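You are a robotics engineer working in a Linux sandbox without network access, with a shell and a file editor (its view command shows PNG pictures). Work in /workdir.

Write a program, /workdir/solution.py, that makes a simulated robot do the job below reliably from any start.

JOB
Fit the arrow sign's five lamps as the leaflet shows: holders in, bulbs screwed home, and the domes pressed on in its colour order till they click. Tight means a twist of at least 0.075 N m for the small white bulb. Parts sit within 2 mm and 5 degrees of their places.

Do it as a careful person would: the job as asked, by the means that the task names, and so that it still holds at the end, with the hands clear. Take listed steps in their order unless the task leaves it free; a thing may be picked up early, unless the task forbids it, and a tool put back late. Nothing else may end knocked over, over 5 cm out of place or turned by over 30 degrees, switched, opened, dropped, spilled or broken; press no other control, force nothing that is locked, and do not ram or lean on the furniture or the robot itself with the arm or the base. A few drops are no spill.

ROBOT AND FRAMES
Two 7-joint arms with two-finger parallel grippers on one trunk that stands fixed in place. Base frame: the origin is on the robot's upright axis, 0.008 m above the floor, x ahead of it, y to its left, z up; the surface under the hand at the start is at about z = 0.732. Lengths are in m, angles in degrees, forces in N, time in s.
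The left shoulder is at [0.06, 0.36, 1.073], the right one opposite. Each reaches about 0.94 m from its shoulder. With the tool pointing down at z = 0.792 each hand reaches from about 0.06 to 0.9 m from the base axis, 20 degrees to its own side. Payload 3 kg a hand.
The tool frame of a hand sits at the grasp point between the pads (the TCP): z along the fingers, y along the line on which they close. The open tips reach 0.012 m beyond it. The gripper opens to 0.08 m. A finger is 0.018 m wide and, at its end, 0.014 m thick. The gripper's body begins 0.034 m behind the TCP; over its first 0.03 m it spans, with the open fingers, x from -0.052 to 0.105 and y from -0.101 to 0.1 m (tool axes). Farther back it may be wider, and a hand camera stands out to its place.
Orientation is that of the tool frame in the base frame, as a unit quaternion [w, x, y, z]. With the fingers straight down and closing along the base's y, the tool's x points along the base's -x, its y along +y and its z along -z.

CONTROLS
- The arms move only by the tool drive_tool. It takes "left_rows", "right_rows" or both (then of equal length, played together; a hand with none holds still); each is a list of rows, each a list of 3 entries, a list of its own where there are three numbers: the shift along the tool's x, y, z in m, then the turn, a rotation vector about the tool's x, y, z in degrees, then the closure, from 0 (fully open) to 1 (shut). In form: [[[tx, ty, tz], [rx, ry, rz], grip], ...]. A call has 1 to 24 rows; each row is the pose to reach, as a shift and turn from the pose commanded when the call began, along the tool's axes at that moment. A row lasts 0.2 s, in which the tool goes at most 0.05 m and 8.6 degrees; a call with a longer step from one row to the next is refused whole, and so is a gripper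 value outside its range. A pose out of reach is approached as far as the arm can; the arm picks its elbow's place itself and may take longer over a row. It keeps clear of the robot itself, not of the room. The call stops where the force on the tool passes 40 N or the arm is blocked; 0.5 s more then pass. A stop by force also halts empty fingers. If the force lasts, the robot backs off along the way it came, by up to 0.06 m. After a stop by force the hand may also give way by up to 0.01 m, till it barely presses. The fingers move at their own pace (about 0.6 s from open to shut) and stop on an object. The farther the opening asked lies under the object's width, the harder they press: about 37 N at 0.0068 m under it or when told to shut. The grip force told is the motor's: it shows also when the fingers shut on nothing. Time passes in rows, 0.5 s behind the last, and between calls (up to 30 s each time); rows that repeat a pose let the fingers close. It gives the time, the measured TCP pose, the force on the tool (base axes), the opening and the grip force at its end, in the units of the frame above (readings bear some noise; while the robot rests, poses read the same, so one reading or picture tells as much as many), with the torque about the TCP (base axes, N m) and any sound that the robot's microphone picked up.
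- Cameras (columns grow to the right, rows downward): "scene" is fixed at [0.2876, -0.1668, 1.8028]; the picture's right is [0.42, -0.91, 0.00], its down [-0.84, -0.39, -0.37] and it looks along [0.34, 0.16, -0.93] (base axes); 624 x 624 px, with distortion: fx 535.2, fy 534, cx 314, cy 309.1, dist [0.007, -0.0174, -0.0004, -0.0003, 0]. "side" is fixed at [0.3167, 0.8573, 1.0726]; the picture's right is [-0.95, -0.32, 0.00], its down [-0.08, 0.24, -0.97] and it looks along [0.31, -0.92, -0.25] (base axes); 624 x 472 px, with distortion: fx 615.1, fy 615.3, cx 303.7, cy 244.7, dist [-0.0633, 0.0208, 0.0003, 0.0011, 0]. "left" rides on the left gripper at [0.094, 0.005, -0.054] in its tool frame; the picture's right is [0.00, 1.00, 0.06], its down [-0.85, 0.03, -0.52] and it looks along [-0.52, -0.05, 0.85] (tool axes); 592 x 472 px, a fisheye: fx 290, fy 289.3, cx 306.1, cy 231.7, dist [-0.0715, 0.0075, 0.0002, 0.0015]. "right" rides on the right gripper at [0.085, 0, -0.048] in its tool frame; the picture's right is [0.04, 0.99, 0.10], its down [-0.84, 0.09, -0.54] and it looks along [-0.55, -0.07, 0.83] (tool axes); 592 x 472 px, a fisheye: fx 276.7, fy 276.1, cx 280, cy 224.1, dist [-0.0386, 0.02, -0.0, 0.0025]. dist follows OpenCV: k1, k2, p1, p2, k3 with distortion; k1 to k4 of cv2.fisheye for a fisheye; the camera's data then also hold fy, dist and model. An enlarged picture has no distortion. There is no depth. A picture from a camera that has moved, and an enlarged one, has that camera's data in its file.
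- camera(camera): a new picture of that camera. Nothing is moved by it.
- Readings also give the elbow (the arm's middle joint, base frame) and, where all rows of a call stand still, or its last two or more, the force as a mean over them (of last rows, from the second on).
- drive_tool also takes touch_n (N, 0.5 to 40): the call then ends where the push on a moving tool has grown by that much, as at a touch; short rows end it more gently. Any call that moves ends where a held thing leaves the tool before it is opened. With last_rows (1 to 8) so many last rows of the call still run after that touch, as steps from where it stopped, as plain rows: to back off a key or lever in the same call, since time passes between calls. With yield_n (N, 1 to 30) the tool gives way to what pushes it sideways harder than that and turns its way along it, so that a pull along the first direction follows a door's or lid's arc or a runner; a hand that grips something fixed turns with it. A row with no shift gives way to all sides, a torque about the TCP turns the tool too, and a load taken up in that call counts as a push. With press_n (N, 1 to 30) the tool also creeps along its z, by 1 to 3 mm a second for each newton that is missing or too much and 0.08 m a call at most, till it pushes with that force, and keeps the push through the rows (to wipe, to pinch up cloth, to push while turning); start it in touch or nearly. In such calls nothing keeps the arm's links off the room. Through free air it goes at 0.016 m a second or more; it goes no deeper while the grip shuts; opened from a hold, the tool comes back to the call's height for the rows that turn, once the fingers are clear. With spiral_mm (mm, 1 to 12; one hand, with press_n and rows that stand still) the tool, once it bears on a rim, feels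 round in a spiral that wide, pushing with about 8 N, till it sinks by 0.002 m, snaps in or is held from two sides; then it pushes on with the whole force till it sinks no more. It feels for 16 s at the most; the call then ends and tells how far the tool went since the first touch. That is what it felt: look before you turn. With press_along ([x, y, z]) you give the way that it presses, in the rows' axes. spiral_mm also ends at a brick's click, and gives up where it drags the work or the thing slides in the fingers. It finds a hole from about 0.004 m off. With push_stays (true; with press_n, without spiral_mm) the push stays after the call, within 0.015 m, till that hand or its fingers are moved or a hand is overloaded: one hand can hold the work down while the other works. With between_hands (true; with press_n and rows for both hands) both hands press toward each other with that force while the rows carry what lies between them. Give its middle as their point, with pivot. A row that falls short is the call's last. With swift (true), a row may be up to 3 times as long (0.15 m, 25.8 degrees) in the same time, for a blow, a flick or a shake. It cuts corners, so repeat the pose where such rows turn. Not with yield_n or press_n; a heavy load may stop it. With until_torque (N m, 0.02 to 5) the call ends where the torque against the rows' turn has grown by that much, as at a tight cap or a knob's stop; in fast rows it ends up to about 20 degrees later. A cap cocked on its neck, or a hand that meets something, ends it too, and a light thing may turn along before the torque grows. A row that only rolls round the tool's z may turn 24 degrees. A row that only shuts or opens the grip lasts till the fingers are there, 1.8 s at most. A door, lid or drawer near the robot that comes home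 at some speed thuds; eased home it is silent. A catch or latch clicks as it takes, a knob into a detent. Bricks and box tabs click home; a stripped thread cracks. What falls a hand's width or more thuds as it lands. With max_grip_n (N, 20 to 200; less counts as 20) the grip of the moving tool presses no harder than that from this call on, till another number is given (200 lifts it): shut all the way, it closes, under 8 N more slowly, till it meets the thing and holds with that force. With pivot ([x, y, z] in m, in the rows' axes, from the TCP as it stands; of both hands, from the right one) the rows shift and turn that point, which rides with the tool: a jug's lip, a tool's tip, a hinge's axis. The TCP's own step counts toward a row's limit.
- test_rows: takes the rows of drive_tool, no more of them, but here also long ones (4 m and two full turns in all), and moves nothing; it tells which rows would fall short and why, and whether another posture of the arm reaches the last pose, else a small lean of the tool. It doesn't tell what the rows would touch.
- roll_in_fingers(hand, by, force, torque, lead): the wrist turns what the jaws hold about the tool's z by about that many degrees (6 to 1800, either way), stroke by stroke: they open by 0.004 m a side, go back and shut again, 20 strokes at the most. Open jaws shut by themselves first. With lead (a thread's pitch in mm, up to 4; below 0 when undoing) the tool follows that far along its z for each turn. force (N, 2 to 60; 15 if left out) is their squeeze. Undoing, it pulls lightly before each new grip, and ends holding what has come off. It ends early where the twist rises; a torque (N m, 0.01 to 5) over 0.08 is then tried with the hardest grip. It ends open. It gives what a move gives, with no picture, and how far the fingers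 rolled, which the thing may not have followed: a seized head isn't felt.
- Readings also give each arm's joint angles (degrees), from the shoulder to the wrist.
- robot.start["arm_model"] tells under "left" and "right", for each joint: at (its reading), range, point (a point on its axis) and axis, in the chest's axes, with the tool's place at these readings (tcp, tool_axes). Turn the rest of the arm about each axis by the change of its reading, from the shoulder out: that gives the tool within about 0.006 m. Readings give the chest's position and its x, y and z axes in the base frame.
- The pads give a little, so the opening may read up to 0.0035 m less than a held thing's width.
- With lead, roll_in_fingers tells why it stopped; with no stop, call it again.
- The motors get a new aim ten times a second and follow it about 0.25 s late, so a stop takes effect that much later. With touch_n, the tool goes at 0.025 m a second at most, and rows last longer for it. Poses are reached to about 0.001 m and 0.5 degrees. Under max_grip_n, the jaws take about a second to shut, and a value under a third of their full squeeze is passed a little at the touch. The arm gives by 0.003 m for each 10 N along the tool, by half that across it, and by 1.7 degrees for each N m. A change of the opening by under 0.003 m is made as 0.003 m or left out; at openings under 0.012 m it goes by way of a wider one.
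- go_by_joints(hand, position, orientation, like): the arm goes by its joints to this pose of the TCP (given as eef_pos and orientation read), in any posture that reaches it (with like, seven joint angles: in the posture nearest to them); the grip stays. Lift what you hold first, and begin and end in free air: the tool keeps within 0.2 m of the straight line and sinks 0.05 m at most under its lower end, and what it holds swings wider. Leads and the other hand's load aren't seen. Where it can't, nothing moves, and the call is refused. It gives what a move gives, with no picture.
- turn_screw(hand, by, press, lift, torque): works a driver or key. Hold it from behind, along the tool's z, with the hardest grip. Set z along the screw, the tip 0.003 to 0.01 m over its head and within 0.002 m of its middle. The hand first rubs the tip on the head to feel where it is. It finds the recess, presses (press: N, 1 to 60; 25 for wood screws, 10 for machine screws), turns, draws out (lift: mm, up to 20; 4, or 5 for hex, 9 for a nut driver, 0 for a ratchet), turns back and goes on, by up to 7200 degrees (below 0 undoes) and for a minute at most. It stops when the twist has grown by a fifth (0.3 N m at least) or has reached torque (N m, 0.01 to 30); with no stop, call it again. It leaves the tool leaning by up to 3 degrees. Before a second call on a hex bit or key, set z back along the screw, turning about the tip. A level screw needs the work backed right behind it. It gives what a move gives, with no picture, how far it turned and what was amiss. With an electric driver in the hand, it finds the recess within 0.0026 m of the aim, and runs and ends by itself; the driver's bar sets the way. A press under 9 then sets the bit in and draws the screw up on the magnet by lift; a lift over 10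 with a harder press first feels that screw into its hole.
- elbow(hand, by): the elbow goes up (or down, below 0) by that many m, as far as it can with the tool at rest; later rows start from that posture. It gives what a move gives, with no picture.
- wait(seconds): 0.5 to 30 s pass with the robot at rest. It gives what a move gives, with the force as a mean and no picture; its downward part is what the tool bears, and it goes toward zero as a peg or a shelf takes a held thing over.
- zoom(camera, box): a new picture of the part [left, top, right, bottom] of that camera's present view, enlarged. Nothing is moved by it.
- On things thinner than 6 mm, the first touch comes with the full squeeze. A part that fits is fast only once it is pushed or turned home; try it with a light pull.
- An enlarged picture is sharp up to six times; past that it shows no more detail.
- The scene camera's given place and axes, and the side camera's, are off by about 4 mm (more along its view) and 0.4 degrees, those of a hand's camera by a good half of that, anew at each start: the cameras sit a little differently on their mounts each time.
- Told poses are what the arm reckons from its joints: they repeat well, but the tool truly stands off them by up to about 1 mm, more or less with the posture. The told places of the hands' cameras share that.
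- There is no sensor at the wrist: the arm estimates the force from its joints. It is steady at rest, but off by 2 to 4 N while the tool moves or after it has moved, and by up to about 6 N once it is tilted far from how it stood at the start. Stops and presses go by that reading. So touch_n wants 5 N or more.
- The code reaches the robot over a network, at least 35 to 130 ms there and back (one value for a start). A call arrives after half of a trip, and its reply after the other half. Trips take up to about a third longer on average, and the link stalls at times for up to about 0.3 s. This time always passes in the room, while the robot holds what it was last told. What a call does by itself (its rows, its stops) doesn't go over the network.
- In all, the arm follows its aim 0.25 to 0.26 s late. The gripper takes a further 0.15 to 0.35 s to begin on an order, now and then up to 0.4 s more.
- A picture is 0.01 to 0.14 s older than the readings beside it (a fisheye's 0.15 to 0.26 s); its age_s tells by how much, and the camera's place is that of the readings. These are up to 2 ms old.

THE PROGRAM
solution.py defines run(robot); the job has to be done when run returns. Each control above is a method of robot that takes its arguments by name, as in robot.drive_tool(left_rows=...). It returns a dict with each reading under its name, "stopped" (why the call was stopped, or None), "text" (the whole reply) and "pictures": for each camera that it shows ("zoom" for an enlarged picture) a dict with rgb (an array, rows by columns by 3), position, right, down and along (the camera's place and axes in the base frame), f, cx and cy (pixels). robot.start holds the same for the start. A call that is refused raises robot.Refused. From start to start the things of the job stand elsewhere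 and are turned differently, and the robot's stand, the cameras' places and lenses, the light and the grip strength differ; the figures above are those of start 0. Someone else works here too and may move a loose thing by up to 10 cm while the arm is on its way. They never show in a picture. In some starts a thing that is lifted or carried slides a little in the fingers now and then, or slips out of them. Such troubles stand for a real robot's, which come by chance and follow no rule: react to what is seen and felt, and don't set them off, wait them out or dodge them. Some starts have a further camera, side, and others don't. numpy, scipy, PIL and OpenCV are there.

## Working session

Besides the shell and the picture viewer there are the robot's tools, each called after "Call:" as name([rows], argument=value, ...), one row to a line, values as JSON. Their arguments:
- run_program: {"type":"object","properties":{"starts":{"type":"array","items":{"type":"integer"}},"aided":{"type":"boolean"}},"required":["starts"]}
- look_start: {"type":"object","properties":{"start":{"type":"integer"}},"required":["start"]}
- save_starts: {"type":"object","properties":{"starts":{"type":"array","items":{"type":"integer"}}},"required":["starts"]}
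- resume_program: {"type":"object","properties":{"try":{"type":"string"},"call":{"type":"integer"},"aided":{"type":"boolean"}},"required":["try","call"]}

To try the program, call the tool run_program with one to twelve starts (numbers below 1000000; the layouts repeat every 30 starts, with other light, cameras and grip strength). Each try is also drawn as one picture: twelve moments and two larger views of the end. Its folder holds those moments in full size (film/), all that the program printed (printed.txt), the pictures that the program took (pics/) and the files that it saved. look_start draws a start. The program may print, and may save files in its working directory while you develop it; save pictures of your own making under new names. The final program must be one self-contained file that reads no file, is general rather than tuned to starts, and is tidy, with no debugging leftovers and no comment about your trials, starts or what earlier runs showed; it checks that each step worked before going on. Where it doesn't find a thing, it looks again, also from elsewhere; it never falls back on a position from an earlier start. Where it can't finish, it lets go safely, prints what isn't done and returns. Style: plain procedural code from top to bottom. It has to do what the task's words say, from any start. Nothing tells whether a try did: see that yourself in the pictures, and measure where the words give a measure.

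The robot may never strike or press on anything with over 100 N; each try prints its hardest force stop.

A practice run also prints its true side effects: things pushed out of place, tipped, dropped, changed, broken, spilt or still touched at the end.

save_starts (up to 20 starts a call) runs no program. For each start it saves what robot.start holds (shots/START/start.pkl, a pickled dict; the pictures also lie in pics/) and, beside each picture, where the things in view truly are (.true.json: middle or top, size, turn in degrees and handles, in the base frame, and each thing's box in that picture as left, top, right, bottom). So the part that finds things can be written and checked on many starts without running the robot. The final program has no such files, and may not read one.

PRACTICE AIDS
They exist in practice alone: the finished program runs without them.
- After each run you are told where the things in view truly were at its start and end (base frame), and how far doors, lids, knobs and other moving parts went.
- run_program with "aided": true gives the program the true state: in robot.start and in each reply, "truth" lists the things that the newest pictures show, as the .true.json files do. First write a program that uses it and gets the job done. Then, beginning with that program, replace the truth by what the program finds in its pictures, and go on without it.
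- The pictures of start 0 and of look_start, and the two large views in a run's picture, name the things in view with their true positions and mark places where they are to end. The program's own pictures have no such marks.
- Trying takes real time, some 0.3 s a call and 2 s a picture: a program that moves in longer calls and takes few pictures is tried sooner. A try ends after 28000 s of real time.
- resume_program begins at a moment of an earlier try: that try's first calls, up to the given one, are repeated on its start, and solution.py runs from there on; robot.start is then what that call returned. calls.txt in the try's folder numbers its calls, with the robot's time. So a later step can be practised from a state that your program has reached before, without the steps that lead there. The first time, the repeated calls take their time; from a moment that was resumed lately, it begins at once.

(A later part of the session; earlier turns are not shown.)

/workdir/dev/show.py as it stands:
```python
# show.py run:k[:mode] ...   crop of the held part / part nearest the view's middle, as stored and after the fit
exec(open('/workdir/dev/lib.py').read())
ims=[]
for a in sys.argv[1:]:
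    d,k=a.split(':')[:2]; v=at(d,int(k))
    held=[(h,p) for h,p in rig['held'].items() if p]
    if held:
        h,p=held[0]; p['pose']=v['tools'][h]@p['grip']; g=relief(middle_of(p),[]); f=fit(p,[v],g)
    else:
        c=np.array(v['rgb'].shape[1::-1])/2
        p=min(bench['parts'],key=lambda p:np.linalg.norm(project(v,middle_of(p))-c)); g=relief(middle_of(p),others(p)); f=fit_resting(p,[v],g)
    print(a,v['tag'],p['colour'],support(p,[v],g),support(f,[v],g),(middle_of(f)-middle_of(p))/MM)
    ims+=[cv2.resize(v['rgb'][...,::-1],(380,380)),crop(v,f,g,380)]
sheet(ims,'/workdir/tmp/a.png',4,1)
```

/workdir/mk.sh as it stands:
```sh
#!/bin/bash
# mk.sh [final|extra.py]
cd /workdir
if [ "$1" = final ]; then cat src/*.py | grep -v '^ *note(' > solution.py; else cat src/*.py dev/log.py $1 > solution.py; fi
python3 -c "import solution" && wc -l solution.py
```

```bash
cd /workdir && grep -v 'seat\|refit\|press' runs/029_start91/moves.txt | cut -c1-185 | sed -n 2,32p; python3 - <<'E'
import cv2,glob,numpy as np
F=sorted(glob.glob('runs/029_start91/film/*')); print(F[:4])
E
python3 dev/show.py 029_start91:2 029_start91:3 | cut -c1-100
```

```text
#2 p1 fit_part ======= white 4 real 1055 sim 1111.9
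#2 p1 come_down left white carry 14.07 at [893.2 103.4 755.7] w 42.13 53.13 yaw 152.46 [-19.1 -35.2   0. ]
[3] t=1119.5 l  p=[0.8591, 0.092, 0.8948] F=[1.3, -0.3, 0.4] w=0.0214 g=0.0 q=[0, 59, 26, 68, -27, 30, -119]
[4] t=1122.3 l  p=[0.8935, 0.1039, 0.871] F=[1.7, 0.9, -1.9] w=0.0214 g=0.0 q=[-6, 70, 35, 62, -43, 19, -174]
[6] t=1125.3 l  p=[0.8955, 0.1038, 0.8145] F=[0.2, -0.8, -0.5] w=0.0214 g=0.0 q=[-3, 78, 34, 55, -43, 17, -175]
#7 p3 forget come_down white [897.8 102.6 752. ] 
[8] t=1127.3 l  p=[0.8964, 0.105, 0.8051] F=[0.6, 0.8, -0.6] w=0.0214 g=0.1 q=[-3, 80, 35, 53, -42, 18, -177]
[9] t=1128.6 l {'max_grip_n': 20} p=[0.8964, 0.1049, 0.8051] F=[0.6, 0.5, -0.5] w=0.0536 g=0.2 q=[-3, 80, 35, 53, -42, 18, -177]
[10] t=1131.4 l {'touch_n': 8} p=[0.8956, 0.1035, 0.7552] F=[1.4, -0.1, -1.1] w=0.0536 g=0.2 q=[0, 88, 36, 43, -41, 18, -182]
#10 p3 come_down: left white carry 14.18 at [895.5 103.9 755. ] w 42.13 53.13 yaw 152.87 [-19.6 -34.9   0. ]
#10 p3 close_on 
[11] t=1133.2 l {'max_grip_n': 25} p=[0.8955, 0.1035, 0.7551] F=[1.7, 0.0, -0.9] w=0.0415 g=23.9 q=[0, 88, 36, 43, -41, 18, -182]
[12] t=1135.5 l  p=[0.8962, 0.1044, 0.8658] F=[0.5, -0.2, -2.1] w=0.0415 g=23.9 q=[-6, 72, 36, 60, -42, 20, -176]
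#12 p3 pick_up: got 41.5
#12 p3 set_down left
[13] t=1137.5 r  p=[0.54, -0.558, 0.9506] F=[1.4, -0.6, 0.0] w=0.0564 g=0.0 q=[-23, 5, 0, 132, 0, 43, -67]
[14] t=1142.3 l  p=[0.4536, -0.1365, 0.8658] F=[-1.0, 0.3, -0.5] w=0.0415 g=24.0 q=[54, 48, 8, 77, -33, 89, -32]
[15] t=1145.4 l  p=[0.4537, -0.1376, 0.7748] F=[0.0, 0.1, -0.5] w=0.0415 g=23.4 q=[55, 57, 8, 75, -34, 83, -29]
[16] t=1148.6 l {'touch_n': 6} p=[0.4535, -0.1376, 0.7463] F=[-0.9, 0.9, -0.6] w=0.0415 g=24.5 q=[55, 61, 7, 73, -35, 81, -29] stopped in row 12 (left hand): the force on the tool chang
[17] t=1149.8 l {'max_grip_n': 20} p=[0.4535, -0.1376, 0.7463] F=[-0.7, 0.7, -0.7] w=0.0515 g=0.0 q=[55, 61, 7, 73, -35, 81, -29]
[18] t=1151.9 l  p=[0.4536, -0.1372, 0.8654] F=[-0.5, 0.0, -0.5] w=0.0515 g=0.0 q=[54, 48, 8, 77, -33, 89, -32]
#18 p3 come_down left white foot 1.23 at [ 437.9 -130.8  746.1] w 13.36 24.36 yaw -15.22 [-0.1 -0.3  0. ]
[19] t=1156.3 l  p=[0.4384, -0.1303, 0.8616] F=[0.3, 1.0, -1.2] w=0.0515 g=0.1 q=[47, 28, 6, 112, -5, 39, 40]
#20 p4 forget come_down white [ 453.8 -135.1  743.2] 
#20 p4 !! come_down RuntimeError('the white bulb is not where it was')
#20 p4 recover
[21] t=1158.6 l  p=[0.4377, -0.1308, 0.9012] F=[0.0, 0.6, -1.0] w=0.0515 g=0.0 q=[46, 24, 6, 112, -4, 44, 40]
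[22] t=1160.5 r  p=[0.5398, -0.5575, 0.9908] F=[0.0, 0.0, -1.5] w=0.0564 g=0.1 q=[-23, 1, 0, 130, 0, 49, -67]
[23] t=1164.0 l  p=[0.5406, 0.3594, 0.9512] F=[0.4, 0.9, -1.4] w=0.0515 g=0.1 q=[12, -1, -12, 140, 0, 42, -45]
[24] t=1167.2 r  p=[0.479, -0.1277, 0.9506] F=[-0.1, -0.8, -0.5] w=0.0564 g=0.0 q=[0, -2, 29, 140, 1, 42, 19]
#25 p5 look_on_sign
['runs/029_start91/film/00_0s.png', 'runs/029_start91/film/01_35s.png', 'runs/029_start91/film/02_89s.png', 'runs/029_start91/film/03_132s.png']
029_start91:2 come_down<take<fit_part white 0.8951693748050004 0.8991024523943664 [-0.16  0.72  0.36
029_start91:3 come_down<take<fit_part white 0.018249343730453643 0.0625164755407296 [ 0.41 -3.25 -1.
```

View /workdir/tmp/a.png

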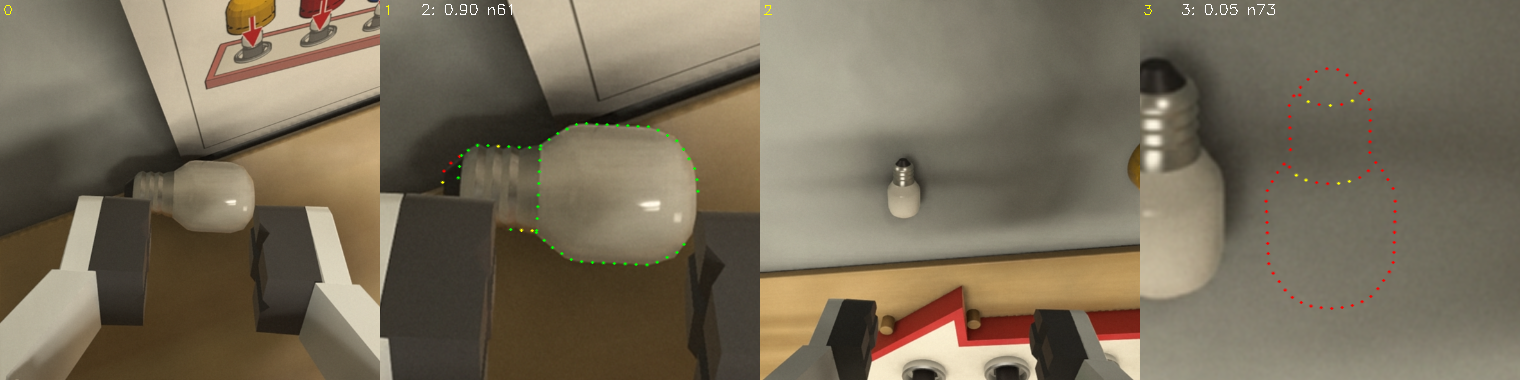

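```bash
cd /workdir && ./mk.sh && cp -r src bak/src_030 && rm -rf runs/00[0-9]_*/p*.pkl
```

```text
1852 solution.py
```

Call:
run_program(starts=[102,103,104,105,106,107,108,109,110,111,112,113])

```text
start 102: the program ran to its end; ended at 1255 s after 554 calls; force stops 0; side effects: none; picture: runs/030_start102/film.png
truly, at the start (base frame, m): black lamp holder middle [0.548, 0.369, 0.766], turned -180.0 degrees; black lamp holder middle [0.602, 0.351, 0.766], turned 96.0 degrees; black lamp holder middle [0.713, 0.409, 0.766], turned -73.0 degrees; black lamp holder middle [0.84, 0.344, 0.766], turned 48.0 degrees; black lamp holder middle [0.762, 0.128, 0.766], turned -131.0 degrees; small white bulb middle [0.821, 0.451, 0.753], turned 131.0 degrees; yellow lamp dome middle [0.78, -0.077, 0.779], turned 71.0 degrees; small white bulb middle [0.707, 0.511, 0.754], turned 106.0 degrees; red lamp dome middle [0.698, -0.141, 0.779], turned -91.0 degrees; small white bulb middle [0.815, 0.251, 0.762], turned 35.0 degrees; blue lamp dome middle [0.662, -0.193, 0.779], turned -84.0 degrees; small white bulb middle [0.798, 0.122, 0.762], turned -173.0 degrees; yellow lamp dome middle [0.712, -0.307, 0.779], turned -1.0 degrees; small white bulb middle [0.794, 0.018, 0.762], turned 156.0 degrees; green lamp dome middle [0.468, -0.224, 0.776], turned -67.0 degrees; arrow sign body middle [0.611, 0.071, 0.765], turned -95.0 degrees
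truly, at the end (base frame, m): black lamp holder middle [0.626, 0.238, 0.778], turned 176.0 degrees; black lamp holder middle [0.614, 0.093, 0.778], turned 87.0 degrees; black lamp holder middle [0.62, 0.166, 0.778], turned -3.0 degrees; black lamp holder middle [0.603, -0.051, 0.778], turned 88.0 degrees; black lamp holder middle [0.609, 0.022, 0.778], turned -95.0 degrees; small white bulb middle [0.614, 0.093, 0.8], turned 15.0 degrees; yellow lamp dome middle [0.609, 0.021, 0.8], turned 53.0 degrees; small white bulb middle [0.62, 0.166, 0.8], turned 108.0 degrees; red lamp dome middle [0.62, 0.166, 0.8], turned -154.0 degrees; small white bulb middle [0.626, 0.238, 0.8], turned -12.0 degrees; blue lamp dome middle [0.614, 0.093, 0.8], turned -127.0 degrees; small white bulb middle [0.609, 0.022, 0.8], turned -18.0 degrees; yellow lamp dome middle [0.626, 0.238, 0.8], turned 121.0 degrees; small white bulb middle [0.603, -0.051, 0.8], turned -15.0 degrees; green lamp dome middle [0.603, -0.051, 0.8], turned 3.0 degrees; green t-shirt middle [0.566, -0.477, 0.775], its own corners (two of the hem, then the upper outer ends) [[0.487, -0.476, 0.744], [0.559, -0.473, 0.744], [0.607, -0.579, 0.744], [0.517, -0.396, 0.744]], the middle of its top edge [0.647, -0.506, 0.748], 21% lying open
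Lamp 4: the black holder is not where it was
All five lamps are fitted.

start 103: the program ran to its end; ended at 1406 s after 633 calls; force stops 0; side effects: none; picture: runs/030_start103/film.png
truly, at the start (base frame, m): black lamp holder middle [0.452, 0.136, 0.752], turned -158.0 degrees; black lamp holder middle [0.521, 0.079, 0.76], turned -37.0 degrees; black lamp holder middle [0.695, 0.455, 0.752], turned -153.0 degrees; black lamp holder middle [0.858, 0.26, 0.76], turned -176.0 degrees; black lamp holder middle [0.744, -0.004, 0.76], turned -92.0 degrees; small white bulb middle [0.902, 0.495, 0.747], turned -131.0 degrees; yellow lamp dome middle [0.77, -0.149, 0.772], turned -126.0 degrees; small white bulb middle [0.734, 0.386, 0.755], turned 148.0 degrees; red lamp dome middle [0.462, -0.183, 0.764], turned 44.0 degrees; small white bulb middle [0.79, -0.065, 0.755], turned 34.0 degrees; green lamp dome middle [0.571, -0.34, 0.764], turned 98.0 degrees; small white bulb middle [0.81, 0.262, 0.755], turned -23.0 degrees; yellow lamp dome middle [0.774, 0.075, 0.772], turned 20.0 degrees; small white bulb middle [0.788, 0.128, 0.755], turned 103.0 degrees; blue lamp dome middle [0.561, -0.23, 0.772], turned -62.0 degrees; green t-shirt middle [0.563, -0.487, 0.769], its own corners (two of the hem, then the upper outer ends) [[0.484, -0.484, 0.738], [0.557, -0.482, 0.738], [0.603, -0.589, 0.738], [0.516, -0.405, 0.738]], the middle of its top edge [0.645, -0.517, 0.742], 21% lying open
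truly, at the end (base frame, m): black lamp holder middle [0.62, 0.083, 0.771], turned 84.0 degrees; black lamp holder middle [0.613, 0.012, 0.771], turned -94.0 degrees; black lamp holder middle [0.634, 0.225, 0.771], turned -95.0 degrees; black lamp holder middle [0.606, -0.059, 0.771], turned 84.0 degrees; black lamp holder middle [0.627, 0.154, 0.771], turned 174.0 degrees; small white bulb middle [0.606, -0.059, 0.793], turned -71.0 degrees; yellow lamp dome middle [0.613, 0.012, 0.793], turned -175.0 degrees; small white bulb middle [0.634, 0.225, 0.793], turned 78.0 degrees; red lamp dome middle [0.627, 0.154, 0.793], turned 99.0 degrees; small white bulb middle [0.62, 0.083, 0.793], turned 71.0 degrees; green lamp dome middle [0.62, 0.083, 0.793], turned 70.0 degrees; small white bulb middle [0.627, 0.154, 0.793], turned 164.0 degrees; yellow lamp dome middle [0.634, 0.225, 0.793], turned 76.0 degrees; small white bulb middle [0.613, 0.012, 0.793], turned 101.0 degrees; blue lamp dome middle [0.606, -0.06, 0.793], turned -95.0 degrees; green t-shirt middle [0.563, -0.487, 0.769], its own corners (two of the hem, then the upper outer ends) [[0.484, -0.484, 0.738], [0.557, -0.482, 0.738], [0.603, -0.589, 0.738], [0.516, -0.405, 0.738]], the middle of its top edge [0.645, -0.517, 0.742], 21% lying open
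Lamp 1: the white bulb is not where it was
All five lamps are fitted.

start 104: the program ran to its end; ended at 1421 s after 653 calls; force stops 0; side effects: none; picture: runs/030_start104/film.png
truly, at the start (base frame, m): black lamp holder middle [0.475, -0.053, 0.753], turned 25.0 degrees; black lamp holder middle [0.502, 0.205, 0.753], turned 31.0 degrees; black lamp holder middle [0.773, 0.17, 0.749], turned -147.0 degrees; black lamp holder middle [0.829, 0.047, 0.761], turned -168.0 degrees; black lamp holder middle [0.779, -0.388, 0.761], turned -118.0 degrees; small white bulb middle [0.827, 0.148, 0.751], turned 125.0 degrees; yellow lamp dome middle [0.462, -0.483, 0.774], turned 3.0 degrees; small white bulb middle [0.713, 0.041, 0.757], turned 173.0 degrees; red lamp dome middle [0.534, -0.599, 0.765], turned -83.0 degrees; small white bulb middle [0.76, -0.121, 0.757], turned -42.0 degrees; blue lamp dome middle [0.684, -0.39, 0.774], turned 113.0 degrees; small white bulb middle [0.825, -0.032, 0.757], turned 25.0 degrees; yellow lamp dome middle [0.657, -0.596, 0.77], turned 143.0 degrees; small white bulb middle [0.7, -0.081, 0.757], turned -34.0 degrees; green lamp dome middle [0.747, -0.292, 0.774], turned 32.0 degrees; arrow sign body middle [0.59, -0.202, 0.76], turned -96.0 degrees
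truly, at the end (base frame, m): black lamp holder middle [0.607, -0.038, 0.773], turned -5.0 degrees; black lamp holder middle [0.6, -0.109, 0.773], turned 84.0 degrees; black lamp holder middle [0.578, -0.321, 0.773], turned -95.0 degrees; black lamp holder middle [0.586, -0.25, 0.773], turned 85.0 degrees; black lamp holder middle [0.593, -0.179, 0.773], turned -95.0 degrees; small white bulb middle [0.6, -0.109, 0.794], turned 43.0 degrees; yellow lamp dome middle [0.607, -0.038, 0.794], turned -5.0 degrees; small white bulb middle [0.607, -0.038, 0.794], turned 157.0 degrees; red lamp dome middle [0.6, -0.109, 0.794], turned -90.0 degrees; small white bulb middle [0.593, -0.179, 0.794], turned 76.0 degrees; blue lamp dome middle [0.593, -0.18, 0.794], turned 86.0 degrees; small white bulb middle [0.578, -0.321, 0.794], turned 157.0 degrees; yellow lamp dome middle [0.586, -0.25, 0.794], turned 146.0 degrees; small white bulb middle [0.586, -0.25, 0.794], turned 158.0 degrees; green lamp dome middle [0.579, -0.321, 0.794], turned -3.0 degrees; arrow sign body middle [0.591, -0.201, 0.76], turned -96.0 degrees
All five lamps are fitted.

start 105: the program ran to its end; ended at 1238 s after 555 calls; force stops 0; side effects: none; picture: runs/030_start105/film.png
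truly, at the start (base frame, m): black lamp holder middle [0.504, 0.214, 0.755], turned -53.0 degrees; black lamp holder middle [0.462, 0.057, 0.742], turned -23.0 degrees; black lamp holder middle [0.689, 0.386, 0.746], turned 15.0 degrees; black lamp holder middle [0.633, 0.27, 0.755], turned 84.0 degrees; black lamp holder middle [0.821, -0.237, 0.755], turned 67.0 degrees; small white bulb middle [0.814, 0.239, 0.75], turned 105.0 degrees; yellow lamp dome middle [0.8, -0.34, 0.767], turned 65.0 degrees; small white bulb middle [0.807, 0.32, 0.75], turned -37.0 degrees; red lamp dome middle [0.543, -0.41, 0.764], turned 28.0 degrees; small white bulb middle [0.781, 0.182, 0.75], turned -125.0 degrees; blue lamp dome middle [0.811, -0.166, 0.767], turned -123.0 degrees; small white bulb middle [0.811, 0.086, 0.75], turned 130.0 degrees; yellow lamp dome middle [0.738, -0.366, 0.767], turned -112.0 degrees; small white bulb middle [0.726, -0.007, 0.75], turned -103.0 degrees; green lamp dome middle [0.756, -0.22, 0.767], turned 86.0 degrees; arrow sign body middle [0.614, -0.03, 0.754], turned -84.0 degrees
truly, at the end (base frame, m): black lamp holder middle [0.596, 0.137, 0.767], turned -173.0 degrees; black lamp holder middle [0.629, -0.152, 0.767], turned -173.0 degrees; black lamp holder middle [0.604, 0.065, 0.767], turned 7.0 degrees; black lamp holder middle [0.613, -0.007, 0.767], turned 96.0 degrees; black lamp holder middle [0.621, -0.08, 0.767], turned 8.0 degrees; small white bulb middle [0.604, 0.065, 0.789], turned 2.0 degrees; yellow lamp dome middle [0.596, 0.137, 0.789], turned 16.0 degrees; small white bulb middle [0.613, -0.007, 0.789], turned 33.0 degrees; red lamp dome middle [0.605, 0.065, 0.789], turned 18.0 degrees; small white bulb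 middle [0.621, -0.08, 0.789], turned -149.0 degrees; blue lamp dome middle [0.613, -0.007, 0.789], turned -156.0 degrees; small white bulb middle [0.629, -0.152, 0.789], turned -82.0 degrees; yellow lamp dome middle [0.621, -0.08, 0.789], turned -145.0 degrees; small white bulb middle [0.596, 0.137, 0.789], turned 31.0 degrees; green lamp dome middle [0.629, -0.152, 0.789], turned 35.0 degrees; green t-shirt middle [0.674, -0.577, 0.763], its own corners (two of the hem, then the upper outer ends) [[0.596, -0.591, 0.733], [0.666, -0.574, 0.733], [0.734, -0.669, 0.733], [0.611, -0.507, 0.733]], the middle of its top edge [0.76, -0.59, 0.737], 21% lying open
Lamp 1: the white bulb is not where it was
All five lamps are fitted.

start 106: the program ran to its end; ended at 1339 s after 581 calls; force stops 0; side effects: none; picture: runs/030_start106/film.png
truly, at the start (base frame, m): black lamp holder middle [0.563, 0.317, 0.769], turned -173.0 degrees; black lamp holder middle [0.605, 0.377, 0.769], turned 140.0 degrees; black lamp holder middle [0.782, 0.475, 0.76], turned 146.0 degrees; black lamp holder middle [0.688, 0.355, 0.769], turned 72.0 degrees; black lamp holder middle [0.842, -0.044, 0.769], turned 36.0 degrees; small white bulb middle [0.783, 0.35, 0.764], turned 60.0 degrees; yellow lamp dome middle [0.838, -0.244, 0.781], turned -97.0 degrees; small white bulb middle [0.672, 0.48, 0.755], turned 95.0 degrees; red lamp dome middle [0.759, -0.113, 0.781], turned 159.0 degrees; small white bulb middle [0.781, 0.07, 0.764], turned -27.0 degrees; blue lamp dome middle [0.767, -0.006, 0.781], turned 95.0 degrees; small white bulb middle [0.832, 0.104, 0.764], turned -35.0 degrees; yellow lamp dome middle [0.555, -0.321, 0.772], turned 83.0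 degrees; small white bulb middle [0.823, 0.244, 0.764], turned -124.0 degrees; green lamp dome middle [0.653, -0.326, 0.772], turned -29.0 degrees; arrow sign body middle [0.63, 0.075, 0.768], turned -84.0 degrees
truly, at the end (base frame, m): black lamp holder middle [0.614, 0.239, 0.78], turned -172.0 degrees; black lamp holder middle [0.636, 0.026, 0.78], turned -173.0 degrees; black lamp holder middle [0.628, 0.097, 0.78], turned -174.0 degrees; black lamp holder middle [0.621, 0.168, 0.78], turned 97.0 degrees; black lamp holder middle [0.643, -0.045, 0.78], turned 6.0 degrees; small white bulb middle [0.614, 0.239, 0.802], turned 0.0 degrees; yellow lamp dome middle [0.636, 0.026, 0.802], turned -130.0 degrees; small white bulb middle [0.621, 0.168, 0.802], turned 53.0 degrees; red lamp dome middle [0.621, 0.168, 0.802], turned 106.0 degrees; small white bulb middle [0.628, 0.097, 0.802], turned 51.0 degrees; blue lamp dome middle [0.629, 0.097, 0.802], turned 28.0 degrees; small white bulb middle [0.643, -0.045, 0.802], turned -3.0 degrees; yellow lamp dome middle [0.614, 0.239, 0.802], turned -159.0 degrees; small white bulb middle [0.636, 0.026, 0.802], turned 24.0 degrees; green lamp dome middle [0.643, -0.045, 0.802], turned -63.0 degrees; green t-shirt middle [0.685, -0.473, 0.777], its own corners (two of the hem, then the upper outer ends) [[0.606, -0.486, 0.747], [0.677, -0.469, 0.747], [0.744, -0.565, 0.747], [0.622, -0.402, 0.747]], the middle of its top edge [0.77, -0.486, 0.75], 21% lying open
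All five lamps are fitted.

start 107: the program ran to its end; ended at 1316 s after 537 calls; force stops 0; side effects: none; picture: runs/030_start107/film.png
truly, at the start (base frame, m): black lamp holder middle [0.484, 0.318, 0.774], turned -49.0 degrees; black lamp holder middle [0.517, 0.368, 0.774], turned -46.0 degrees; black lamp holder middle [0.722, 0.388, 0.774], turned 28.0 degrees; black lamp holder middle [0.638, 0.308, 0.774], turned -159.0 degrees; black lamp holder middle [0.758, 0.135, 0.774], turned -75.0 degrees; small white bulb middle [0.676, 0.37, 0.769], turned 80.0 degrees; yellow lamp dome middle [0.706, -0.317, 0.787], turned -93.0 degrees; small white bulb middle [0.775, 0.258, 0.769], turned -56.0 degrees; red lamp dome middle [0.567, -0.4, 0.784], turned 77.0 degrees; small white bulb middle [0.746, 0.178, 0.769], turned -19.0 degrees; green lamp dome middle [0.738, -0.053, 0.787], turned -16.0 degrees; small white bulb middle [0.753, 0.078, 0.769], turned -57.0 degrees; yellow lamp dome middle [0.505, -0.314, 0.787], turned 75.0 degrees; small white bulb middle [0.784, 0.034, 0.769], turned -63.0 degrees; blue lamp dome middle [0.782, -0.161, 0.787], turned -48.0 degrees; arrow sign body middle [0.584, 0.002, 0.773], turned -87.0 degrees
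truly, at the end (base frame, m): black lamp holder middle [0.575, 0.176, 0.786], turned 4.0 degrees; black lamp holder middle [0.578, 0.101, 0.786], turned 4.0 degrees; black lamp holder middle [0.586, -0.05, 0.786], turned 4.0 degrees; black lamp holder middle [0.582, 0.026, 0.786], turned -87.0 degrees; black lamp holder middle [0.589, -0.125, 0.786], turned -86.0 degrees; small white bulb middle [0.586, -0.05, 0.809], turned -109.0 degrees; yellow lamp dome middle [0.586, -0.05, 0.809], turned -123.0 degrees; small white bulb middle [0.575, 0.176, 0.809], turned -109.0 degrees; red lamp dome middle [0.579, 0.101, 0.809], turned 47.0 degrees; small white bulb middle [0.589, -0.125, 0.809], turned -132.0 degrees; green lamp dome middle [0.582, 0.025, 0.809], turned -64.0 degrees; small white bulb middle [0.578, 0.101, 0.809], turned -109.0 degrees; yellow lamp dome middle [0.575, 0.176, 0.809], turned 41.0 degrees; small white bulb middle [0.582, 0.026, 0.809], turned -107.0 degrees; blue lamp dome middle [0.589, -0.125, 0.809], turned -89.0 degrees; green t-shirt middle [0.61, -0.547, 0.78], its own corners (two of the hem, then the upper outer ends) [[0.532, -0.557, 0.751], [0.604, -0.544, 0.751], [0.665, -0.644, 0.75], [0.552, -0.474, 0.75]], the middle of its top edge [0.696, -0.567, 0.754], 21% lying open
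Lamp 2: the black holder is not where it was
All five lamps are fitted.

start 108: the program ran to its end; ended at 1306 s after 572 calls; force stops 0; side effects: none; picture: runs/030_start108/film.png
truly, at the start (base frame, m): black lamp holder middle [0.625, 0.201, 0.771], turned -32.0 degrees; black lamp holder middle [0.609, 0.119, 0.771], turned 21.0 degrees; black lamp holder middle [0.774, 0.204, 0.771], turned 163.0 degrees; black lamp holder middle [0.838, 0.18, 0.771], turned 156.0 degrees; black lamp holder middle [0.815, -0.037, 0.771], turned -70.0 degrees; small white bulb middle [0.83, 0.137, 0.766], turned 68.0 degrees; yellow lamp dome middle [0.797, -0.37, 0.783], turned -49.0 degrees; small white bulb middle [0.71, 0.164, 0.766], turned -134.0 degrees; red lamp dome middle [0.812, -0.509, 0.783], turned -53.0 degrees; small white bulb middle [0.83, -0.132, 0.766], turned 70.0 degrees; blue lamp dome middle [0.843, -0.204, 0.783], turned -63.0 degrees; small white bulb middle [0.816, 0.036, 0.766], turned -3.0 degrees; yellow lamp dome middle [0.691, -0.412, 0.783], turned 92.0 degrees; small white bulb middle [0.822, -0.282, 0.766], turned 179.0 degrees; green lamp dome middle [0.603, -0.539, 0.779], turned -127.0 degrees; arrow sign body middle [0.647, -0.149, 0.77], turned -88.0 degrees
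truly, at the end (base frame, m): black lamp holder middle [0.645, -0.057, 0.782], turned 2.0 degrees; black lamp holder middle [0.643, 0.015, 0.782], turned 92.0 degrees; black lamp holder middle [0.647, -0.129, 0.782], turned -178.0 degrees; black lamp holder middle [0.649, -0.201, 0.782], turned 2.0 degrees; black lamp holder middle [0.651, -0.273, 0.782], turned -88.0 degrees; small white bulb middle [0.643, 0.015, 0.804], turned 6.0 degrees; yellow lamp dome middle [0.643, 0.016, 0.804], turned -81.0 degrees; small white bulb middle [0.645, -0.057, 0.804], turned 35.0 degrees; red lamp dome middle [0.645, -0.056, 0.804], turned -74.0 degrees; small white bulb middle [0.647, -0.129, 0.804], turned 33.0 degrees; blue lamp dome middle [0.647, -0.128, 0.804], turned 63.0 degrees; small white bulb middle [0.649, -0.201, 0.804], turned 33.0 degrees; yellow lamp dome middle [0.649, -0.2, 0.804], turned 73.0 degrees; small white bulb middle [0.651, -0.273, 0.804], turned 5.0 degrees; green lamp dome middle [0.651, -0.272, 0.804], turned -148.0 degrees; green t-shirt middle [0.66, -0.699, 0.78], its own corners (two of the hem, then the upper outer ends) [[0.582, -0.706, 0.749], [0.653, -0.695, 0.749], [0.713, -0.796, 0.749], [0.603, -0.624, 0.749]], the middle of its top edge [0.745, -0.719, 0.753], 21% lying open
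All five lamps are fitted.

start 109: the program ran to its end; ended at 1161 s after 543 calls; force stops 0; side effects: none; picture: runs/030_start109/film.png
truly, at the start (base frame, m): black lamp holder middle [0.353, 0.244, 0.755], turned -47.0 degrees; black lamp holder middle [0.458, 0.224, 0.755], turned 63.0 degrees; black lamp holder middle [0.627, 0.423, 0.764], turned 15.0 degrees; black lamp holder middle [0.655, 0.324, 0.764], turned 49.0 degrees; black lamp holder middle [0.762, 0.244, 0.764], turned -61.0 degrees; small white bulb middle [0.722, 0.436, 0.759], turned 95.0 degrees; yellow lamp dome middle [0.757, -0.247, 0.776], turned -174.0 degrees; small white bulb middle [0.79, 0.357, 0.759], turned -66.0 degrees; red lamp dome middle [0.376, -0.232, 0.768], turned 56.0 degrees; small white bulb middle [0.807, 0.09, 0.759], turned 165.0 degrees; blue lamp dome middle [0.744, -0.074, 0.776], turned -36.0 degrees; small white bulb middle [0.771, 0.137, 0.759], turned 78.0 degrees; yellow lamp dome middle [0.671, -0.313, 0.776], turned 26.0 degrees; small white bulb middle [0.732, 0.027, 0.759], turned -103.0 degrees; green lamp dome middle [0.725, -0.148, 0.776], turned 117.0 degrees; arrow sign body middle [0.597, 0.055, 0.763], turned -87.0 degrees
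truly, at the end (base frame, m): black lamp holder middle [0.601, 0.004, 0.775], turned -176.0 degrees; black lamp holder middle [0.597, 0.078, 0.775], turned 5.0 degrees; black lamp holder middle [0.588, 0.225, 0.775], turned 4.0 degrees; black lamp holder middle [0.593, 0.151, 0.775], turned 95.0 degrees; black lamp holder middle [0.606, -0.07, 0.775], turned 5.0 degrees; small white bulb middle [0.593, 0.151, 0.798], turned 100.0 degrees; yellow lamp dome middle [0.588, 0.225, 0.798], turned -69.0 degrees; small white bulb middle [0.597, 0.078, 0.798], turned 126.0 degrees; red lamp dome middle [0.593, 0.151, 0.798], turned 149.0 degrees; small white bulb middle [0.606, -0.07, 0.798], turned 101.0 degrees; blue lamp dome middle [0.597, 0.078, 0.798], turned -91.0 degrees; small white bulb middle [0.601, 0.004, 0.798], turned 101.0 degrees; yellow lamp dome middle [0.602, 0.004, 0.798], turned -9.0 degrees; small white bulb middle [0.588, 0.225, 0.798], turned 101.0 degrees; green lamp dome middle [0.606, -0.07, 0.798], turned 59.0 degrees; green t-shirt middle [0.63, -0.495, 0.772], its own corners (two of the hem, then the upper outer ends) [[0.551, -0.504, 0.741], [0.622, -0.491, 0.741], [0.685, -0.59, 0.741], [0.57, -0.421, 0.741]], the middle of its top edge [0.715, -0.512, 0.745], 21% lying open
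Lamp 1: the yellow dome is not where it was
All five lamps are fitted.

start 110: the program ran to its end; ended at 1306 s after 583 calls; force stops 0; side effects: none; picture: runs/030_start110/film.png
truly, at the start (base frame, m): black lamp holder middle [0.557, 0.364, 0.756], turned 107.0 degrees; black lamp holder middle [0.51, 0.38, 0.756], turned -15.0 degrees; black lamp holder middle [0.661, 0.38, 0.756], turned 168.0 degrees; black lamp holder middle [0.683, 0.318, 0.756], turned 91.0 degrees; black lamp holder middle [0.78, 0.002, 0.756], turned 30.0 degrees; small white bulb middle [0.701, 0.26, 0.752], turned 154.0 degrees; yellow lamp dome middle [0.779, -0.266, 0.769], turned 25.0 degrees; small white bulb middle [0.641, 0.327, 0.752], turned 169.0 degrees; red lamp dome middle [0.774, -0.2, 0.769], turned 135.0 degrees; small white bulb middle [0.788, 0.224, 0.752], turned 34.0 degrees; blue lamp dome middle [0.822, -0.102, 0.769], turned -107.0 degrees; small white bulb middle [0.807, 0.082, 0.752], turned 40.0 degrees; yellow lamp dome middle [0.582, -0.356, 0.769], turned -10.0 degrees; small white bulb middle [0.809, 0.174, 0.752], turned 85.0 degrees; green lamp dome middle [0.699, -0.364, 0.769], turned -141.0 degrees; arrow sign body middle [0.624, 0.013, 0.755], turned -86.0 degrees
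truly, at the end (base frame, m): black lamp holder middle [0.618, 0.112, 0.768], turned 96.0 degrees; black lamp holder middle [0.628, -0.038, 0.768], turned 4.0 degrees; black lamp holder middle [0.613, 0.187, 0.768], turned -175.0 degrees; black lamp holder middle [0.623, 0.037, 0.768], turned 96.0 degrees; black lamp holder middle [0.633, -0.113, 0.768], turned -85.0 degrees; small white bulb middle [0.628, -0.038, 0.791], turned 62.0 degrees; yellow lamp dome middle [0.613, 0.186, 0.791], turned 129.0 degrees; small white bulb middle [0.613, 0.187, 0.791], turned 62.0 degrees; red lamp dome middle [0.618, 0.112, 0.791], turned 77.0 degrees; small white bulb middle [0.633, -0.113, 0.791], turned 56.0 degrees; blue lamp dome middle [0.623, 0.037, 0.791], turned 22.0 degrees; small white bulb middle [0.623, 0.037, 0.791], turned 52.0 degrees; yellow lamp dome middle [0.628, -0.038, 0.791], turned -46.0 degrees; small white bulb middle [0.618, 0.112, 0.791], turned 58.0 degrees; green lamp dome middle [0.633, -0.113, 0.791], turned -166.0 degrees; green t-shirt middle [0.659, -0.536, 0.764], its own corners (two of the hem, then the upper outer ends) [[0.581, -0.546, 0.734], [0.652, -0.533, 0.734], [0.715, -0.631, 0.733], [0.6, -0.463, 0.733]], the middle of its top edge [0.744, -0.553, 0.737], 21% lying open
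Lamp 3: the blue dome is not where it was
All five lamps are fitted.

start 111: the program ran to its end; ended at 1249 s after 550 calls; force stops 0; side effects: none; picture: runs/030_start111/film.png
truly, at the start (base frame, m): black lamp holder middle [0.45, 0.127, 0.757], turned -87.0 degrees; black lamp holder middle [0.586, 0.265, 0.766], turned -170.0 degrees; black lamp holder middle [0.693, 0.378, 0.757], turned -1.0 degrees; black lamp holder middle [0.707, 0.318, 0.766], turned -177.0 degrees; black lamp holder middle [0.791, -0.047, 0.766], turned 179.0 degrees; small white bulb middle [0.744, 0.369, 0.753], turned 111.0 degrees; yellow lamp dome middle [0.721, -0.235, 0.778], turned -127.0 degrees; small white bulb middle [0.741, 0.248, 0.761], turned 115.0 degrees; red lamp dome middle [0.587, -0.395, 0.778], turned -58.0 degrees; small white bulb middle [0.76, 0.027, 0.761], turned 14.0 degrees; blue lamp dome middle [0.803, -0.172, 0.778], turned -83.0 degrees; small white bulb middle [0.779, 0.208, 0.761], turned 109.0 degrees; yellow lamp dome middle [0.548, -0.286, 0.778], turned -171.0 degrees; small white bulb middle [0.745, 0.077, 0.761], turned 3.0 degrees; green lamp dome middle [0.789, -0.422, 0.77], turned -8.0 degrees; arrow sign body middle [0.592, -0.029, 0.765], turned -86.0 degrees
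truly, at the end (base frame, m): black lamp holder middle [0.586, 0.063, 0.777], turned -175.0 degrees; black lamp holder middle [0.591, -0.008, 0.777], turned -176.0 degrees; black lamp holder middle [0.581, 0.135, 0.777], turned 3.0 degrees; black lamp holder middle [0.596, -0.08, 0.777], turned -177.0 degrees; black lamp holder middle [0.601, -0.152, 0.777], turned -175.0 degrees; small white bulb middle [0.601, -0.152, 0.799], turned -20.0 degrees; yellow lamp dome middle [0.596, -0.08, 0.799], turned -170.0 degrees; small white bulb middle [0.591, -0.008, 0.799], turned -18.0 degrees; red lamp dome middle [0.586, 0.064, 0.799], turned -93.0 degrees; small white bulb middle [0.586, 0.063, 0.799], turned -26.0 degrees; blue lamp dome middle [0.591, -0.008, 0.799], turned -112.0 degrees; small white bulb middle [0.581, 0.135, 0.799], turned -20.0 degrees; yellow lamp dome middle [0.581, 0.135, 0.799], turned 160.0 degrees; small white bulb middle [0.596, -0.08, 0.799], turned 11.0 degrees; green lamp dome middle [0.601, -0.152, 0.799], turned -45.0 degrees; green t-shirt middle [0.627, -0.579, 0.775], its own corners (two of the hem, then the upper outer ends) [[0.549, -0.589, 0.744], [0.62, -0.575, 0.744], [0.683, -0.674, 0.744], [0.567, -0.506, 0.744]], the middle of its top edge [0.712, -0.595, 0.748], 21% lying open
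All five lamps are fitted.

start 112: the program ran to its end; ended at 1297 s after 607 calls; force stops 0; side effects: none; picture: runs/030_start112/film.png
truly, at the start (base frame, m): black lamp holder middle [0.622, 0.412, 0.761], turned 34.0 degrees; black lamp holder middle [0.541, 0.304, 0.761], turned -44.0 degrees; black lamp holder middle [0.856, 0.291, 0.761], turned 41.0 degrees; black lamp holder middle [0.722, 0.389, 0.761], turned 16.0 degrees; black lamp holder middle [0.817, 0.069, 0.761], turned -160.0 degrees; small white bulb middle [0.817, 0.321, 0.756], turned 45.0 degrees; yellow lamp dome middle [0.832, -0.03, 0.773], turned -90.0 degrees; small white bulb middle [0.735, 0.355, 0.756], turned 114.0 degrees; red lamp dome middle [0.756, -0.321, 0.77], turned 31.0 degrees; small white bulb middle [0.764, 0.126, 0.756], turned 33.0 degrees; blue lamp dome middle [0.823, -0.144, 0.773], turned 87.0 degrees; small white bulb middle [0.829, 0.197, 0.756], turned -119.0 degrees; yellow lamp dome middle [0.533, -0.338, 0.765], turned 171.0 degrees; small white bulb middle [0.844, 0.151, 0.756], turned 168.0 degrees; green lamp dome middle [0.548, -0.248, 0.773], turned -35.0 degrees; arrow sign body middle [0.643, 0.061, 0.76], turned -91.0 degrees
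truly, at the end (base frame, m): black lamp holder middle [0.645, 0.155, 0.772], turned 89.0 degrees; black lamp holder middle [0.644, 0.084, 0.772], turned 1.0 degrees; black lamp holder middle [0.643, 0.012, 0.772], turned -89.0 degrees; black lamp holder middle [0.646, 0.227, 0.772], turned 90.0 degrees; black lamp holder middle [0.643, -0.059, 0.772], turned 178.0 degrees; small white bulb middle [0.646, 0.227, 0.794], turned 48.0 degrees; yellow lamp dome middle [0.643, 0.012, 0.794], turned 48.0 degrees; small white bulb middle [0.643, 0.012, 0.794], turned 45.0 degrees; red lamp dome middle [0.645, 0.155, 0.794], turned 117.0 degrees; small white bulb middle [0.645, 0.155, 0.794], turned 22.0 degrees; blue lamp dome middle [0.644, 0.084, 0.794], turned 37.0 degrees; small white bulb middle [0.644, 0.084, 0.794], turned 76.0 degrees; yellow lamp dome middle [0.646, 0.227, 0.794], turned -70.0 degrees; small white bulb middle [0.643, -0.059, 0.794], turned 43.0 degrees; green lamp dome middle [0.643, -0.06, 0.794], turned -91.0 degrees; green t-shirt middle [0.635, -0.489, 0.77], its own corners (two of the hem, then the upper outer ends) [[0.556, -0.493, 0.739], [0.628, -0.485, 0.739], [0.683, -0.588, 0.739], [0.581, -0.412, 0.739]], the middle of its top edge [0.718, -0.513, 0.743], 21% lying open
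All five lamps are fitted.

start 113: the program ran to its end; ended at 1360 s after 604 calls; force stops 0; side effects: none; picture: runs/030_start113/film.png
truly, at the start (base frame, m): black lamp holder middle [0.507, 0.293, 0.765], turned 149.0 degrees; black lamp holder middle [0.617, 0.359, 0.765], turned 89.0 degrees; black lamp holder middle [0.713, 0.461, 0.757], turned 141.0 degrees; black lamp holder middle [0.667, 0.305, 0.765], turned 114.0 degrees; black lamp holder middle [0.793, 0.287, 0.765], turned 142.0 degrees; small white bulb middle [0.671, 0.393, 0.761], turned 88.0 degrees; yellow lamp dome middle [0.789, -0.191, 0.778], turned 19.0 degrees; small white bulb middle [0.802, 0.384, 0.761], turned -43.0 degrees; red lamp dome middle [0.79, 0.062, 0.778], turned -160.0 degrees; small white bulb middle [0.777, 0.215, 0.761], turned 161.0 degrees; blue lamp dome middle [0.697, -0.207, 0.778], turned 49.0 degrees; small white bulb middle [0.83, 0.193, 0.761], turned 18.0 degrees; yellow lamp dome middle [0.847, -0.33, 0.769], turned -69.0 degrees; small white bulb middle [0.75, 0.101, 0.761], turned -2.0 degrees; green lamp dome middle [0.82, -0.019, 0.778], turned 16.0 degrees; arrow sign body middle [0.636, 0.049, 0.764], turned -83.0 degrees
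truly, at the end (base frame, m): black lamp holder middle [0.651, -0.072, 0.777], turned -173.0 degrees; black lamp holder middle [0.633, 0.07, 0.777], turned 98.0 degrees; black lamp holder middle [0.642, -0.001, 0.777], turned -174.0 degrees; black lamp holder middle [0.625, 0.141, 0.777], turned -172.0 degrees; black lamp holder middle [0.616, 0.211, 0.777], turned -173.0 degrees; small white bulb middle [0.616, 0.211, 0.799], turned -146.0 degrees; yellow lamp dome middle [0.616, 0.211, 0.798], turned 115.0 degrees; small white bulb middle [0.625, 0.141, 0.799], turned -92.0 degrees; red lamp dome middle [0.625, 0.141, 0.798], turned -106.0 degrees; small white bulb middle [0.651, -0.072, 0.799], turned -91.0 degrees; blue lamp dome middle [0.633, 0.07, 0.798], turned 1.0 degrees; small white bulb middle [0.642, -0.001, 0.799], turned -87.0 degrees; yellow lamp dome middle [0.642, -0.001, 0.798], turned -101.0 degrees; small white bulb middle [0.633, 0.07, 0.799], turned -91.0 degrees; green lamp dome middle [0.651, -0.072, 0.798], turned -15.0 degrees; green t-shirt middle [0.699, -0.498, 0.774], its own corners (two of the hem, then the upper outer ends) [[0.621, -0.512, 0.744], [0.691, -0.495, 0.744], [0.759, -0.59, 0.743], [0.635, -0.428, 0.743]], the middle of its top edge [0.785, -0.51, 0.747], 21% lying open
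All five lamps are fitted.
```

```bash
cd /workdir
python3 dev/stats.py '0[23][80]*_start[19]?*' 2>&1 | head -21 | cut -c1-120; grep -h "not where" -B1 runs/030*/notes.txt | grep forget | cut -c1-70; A=""; for d in runs/030*; do k=$(grep "not where" $d/notes.txt | head -1 | awk '{print substr($2,2)-1}'); [ -n "$k" ] && A="$A $(basename $d):$k"; done; python3 dev/show.py $A | cut -c1-60; python3 -c "
import cv2; a=cv2.imread('tmp/a.png'); cv2.imwrite('tmp/a.png',cv2.resize(a,None,fx=.65,fy=.65,interpolation=cv2.INTER_AREA))"
```

```text
seat score             n=1558 [0.58 0.74 0.85 0.94 0.99] | 030_start111 #151 p48 | 028_start99 #554 p137
seat offset            n=1558 [0.   0.24 0.73 1.68 4.51] | 028_start100 #358 p88 | 028_start95 #245 p64
holder dz              n=120 [-1.  -0.7 -0.5 -0.2  0.8] | 030_start107 #121 p41 | 030_start109 #159 p50
holder dxy             n=120 [0.1  0.19 0.32 0.51 1.36] | 028_start91 #66 p26 | 030_start107 #167 p53
holder tilt            n=120 [0.06 0.39 0.81 1.45 1.86] | 028_start99 #66 p26 | 030_start107 #167 p53
holder sup             n=120 [0.64 0.68 0.72 0.76 0.78] | 030_start102 #113 p38 | 030_start106 #65 p26
holder entered         n=120 [-9.88 -9.59 -9.27 -8.99 -7.68] | 030_start113 #128 p42 | 028_start96 #129 p42
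bulb dz                n=119 [-0.9 -0.5 -0.1  0.3  0.7] | 028_start91 #329 p80 | 028_start100 #429 p102
bulb dxy               n=119 [0.   0.1  0.22 0.36 0.6 ] | 028_start100 #198 p58 | 028_start90 #224 p66
bulb tilt              n=119 [0.05 0.16 0.48 0.85 1.41] | 030_start109 #241 p68 | 030_start110 #420 p102
bulb sup               n=119 [0.76 0.81 0.84 0.87 0.91] | 028_start91 #432 p100 | 028_start93 #230 p64
bulb entered           n=119 [10.97 11.36 11.97 13.13 14.01] | 030_start104 #518 p112 | 028_start101 #425 p100
dome dz                n=115 [-1.4 -0.7  0.   0.4  1.1] | 030_start110 #579 p141 | 028_start95 #569 p130
dome dxy               n=115 [0.   0.22 0.58 1.47 1.93] | 030_start103 #533 p123 | 028_start92 #560 p139
dome tilt              n=115 [0.17 0.51 1.39 2.14 2.79] | 030_start112 #516 p122 | 028_start97 #609 p143
dome sup               n=115 [0.67 0.76 0.81 0.87 0.91] | 030_start103 #605 p141 | 030_start108 #520 p124
dome entered           n=115 [0.43 0.85 1.48 1.93 2.71] | 028_start92 #482 p119 | 030_start102 #542 p133
rolled                 n=119 [482.  530.2 625.  764.  834. ] | 028_start90 #332 p86 | 028_start91 #428 p98
held sup               n=549 [0.6  0.73 0.81 0.86 0.91] | 028_start95 #57 p24 | 030_start113 #201 p58
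held tilt              n=549 [ 0.   0.2  0.9  2.  23.6] | 028_start100 #173 p54 | 030_start104 #391 p90
real                   n=355 [ 111.   228.4  806.  1575.6 1822. ] | 028_start92 #43 p20 | 030_start104 #625 p140
#119 p40 forget come_down black [762.  128.5 766.6] 
#200 p56 forget come_down white [430.6  -3.8 746.5] 
#178 p54 forget come_down white [780.1 181.5 750.6] 
#70 p28 forget come_down black [516.6 368.3 773.4] 
#411 p102 forget come_down yellow [420.4   3.3 768.1] 
#505 p122 forget come_down blue [443.4   1.6 760.9] 
030_start102:39 come_down<take<fit_part black 0.031437437112
030_start103:55 come_down<take<fit_part white 0.124240805344
030_start105:53 come_down<take<fit_part white 0.013747034477
030_start107:27 come_down<take<fit_part black -0.00095537237
030_start109:101 come_down<take<fit_part yellow -0.002469397
030_start110:121 come_down<take<fit_part blue 0.005220672005
```

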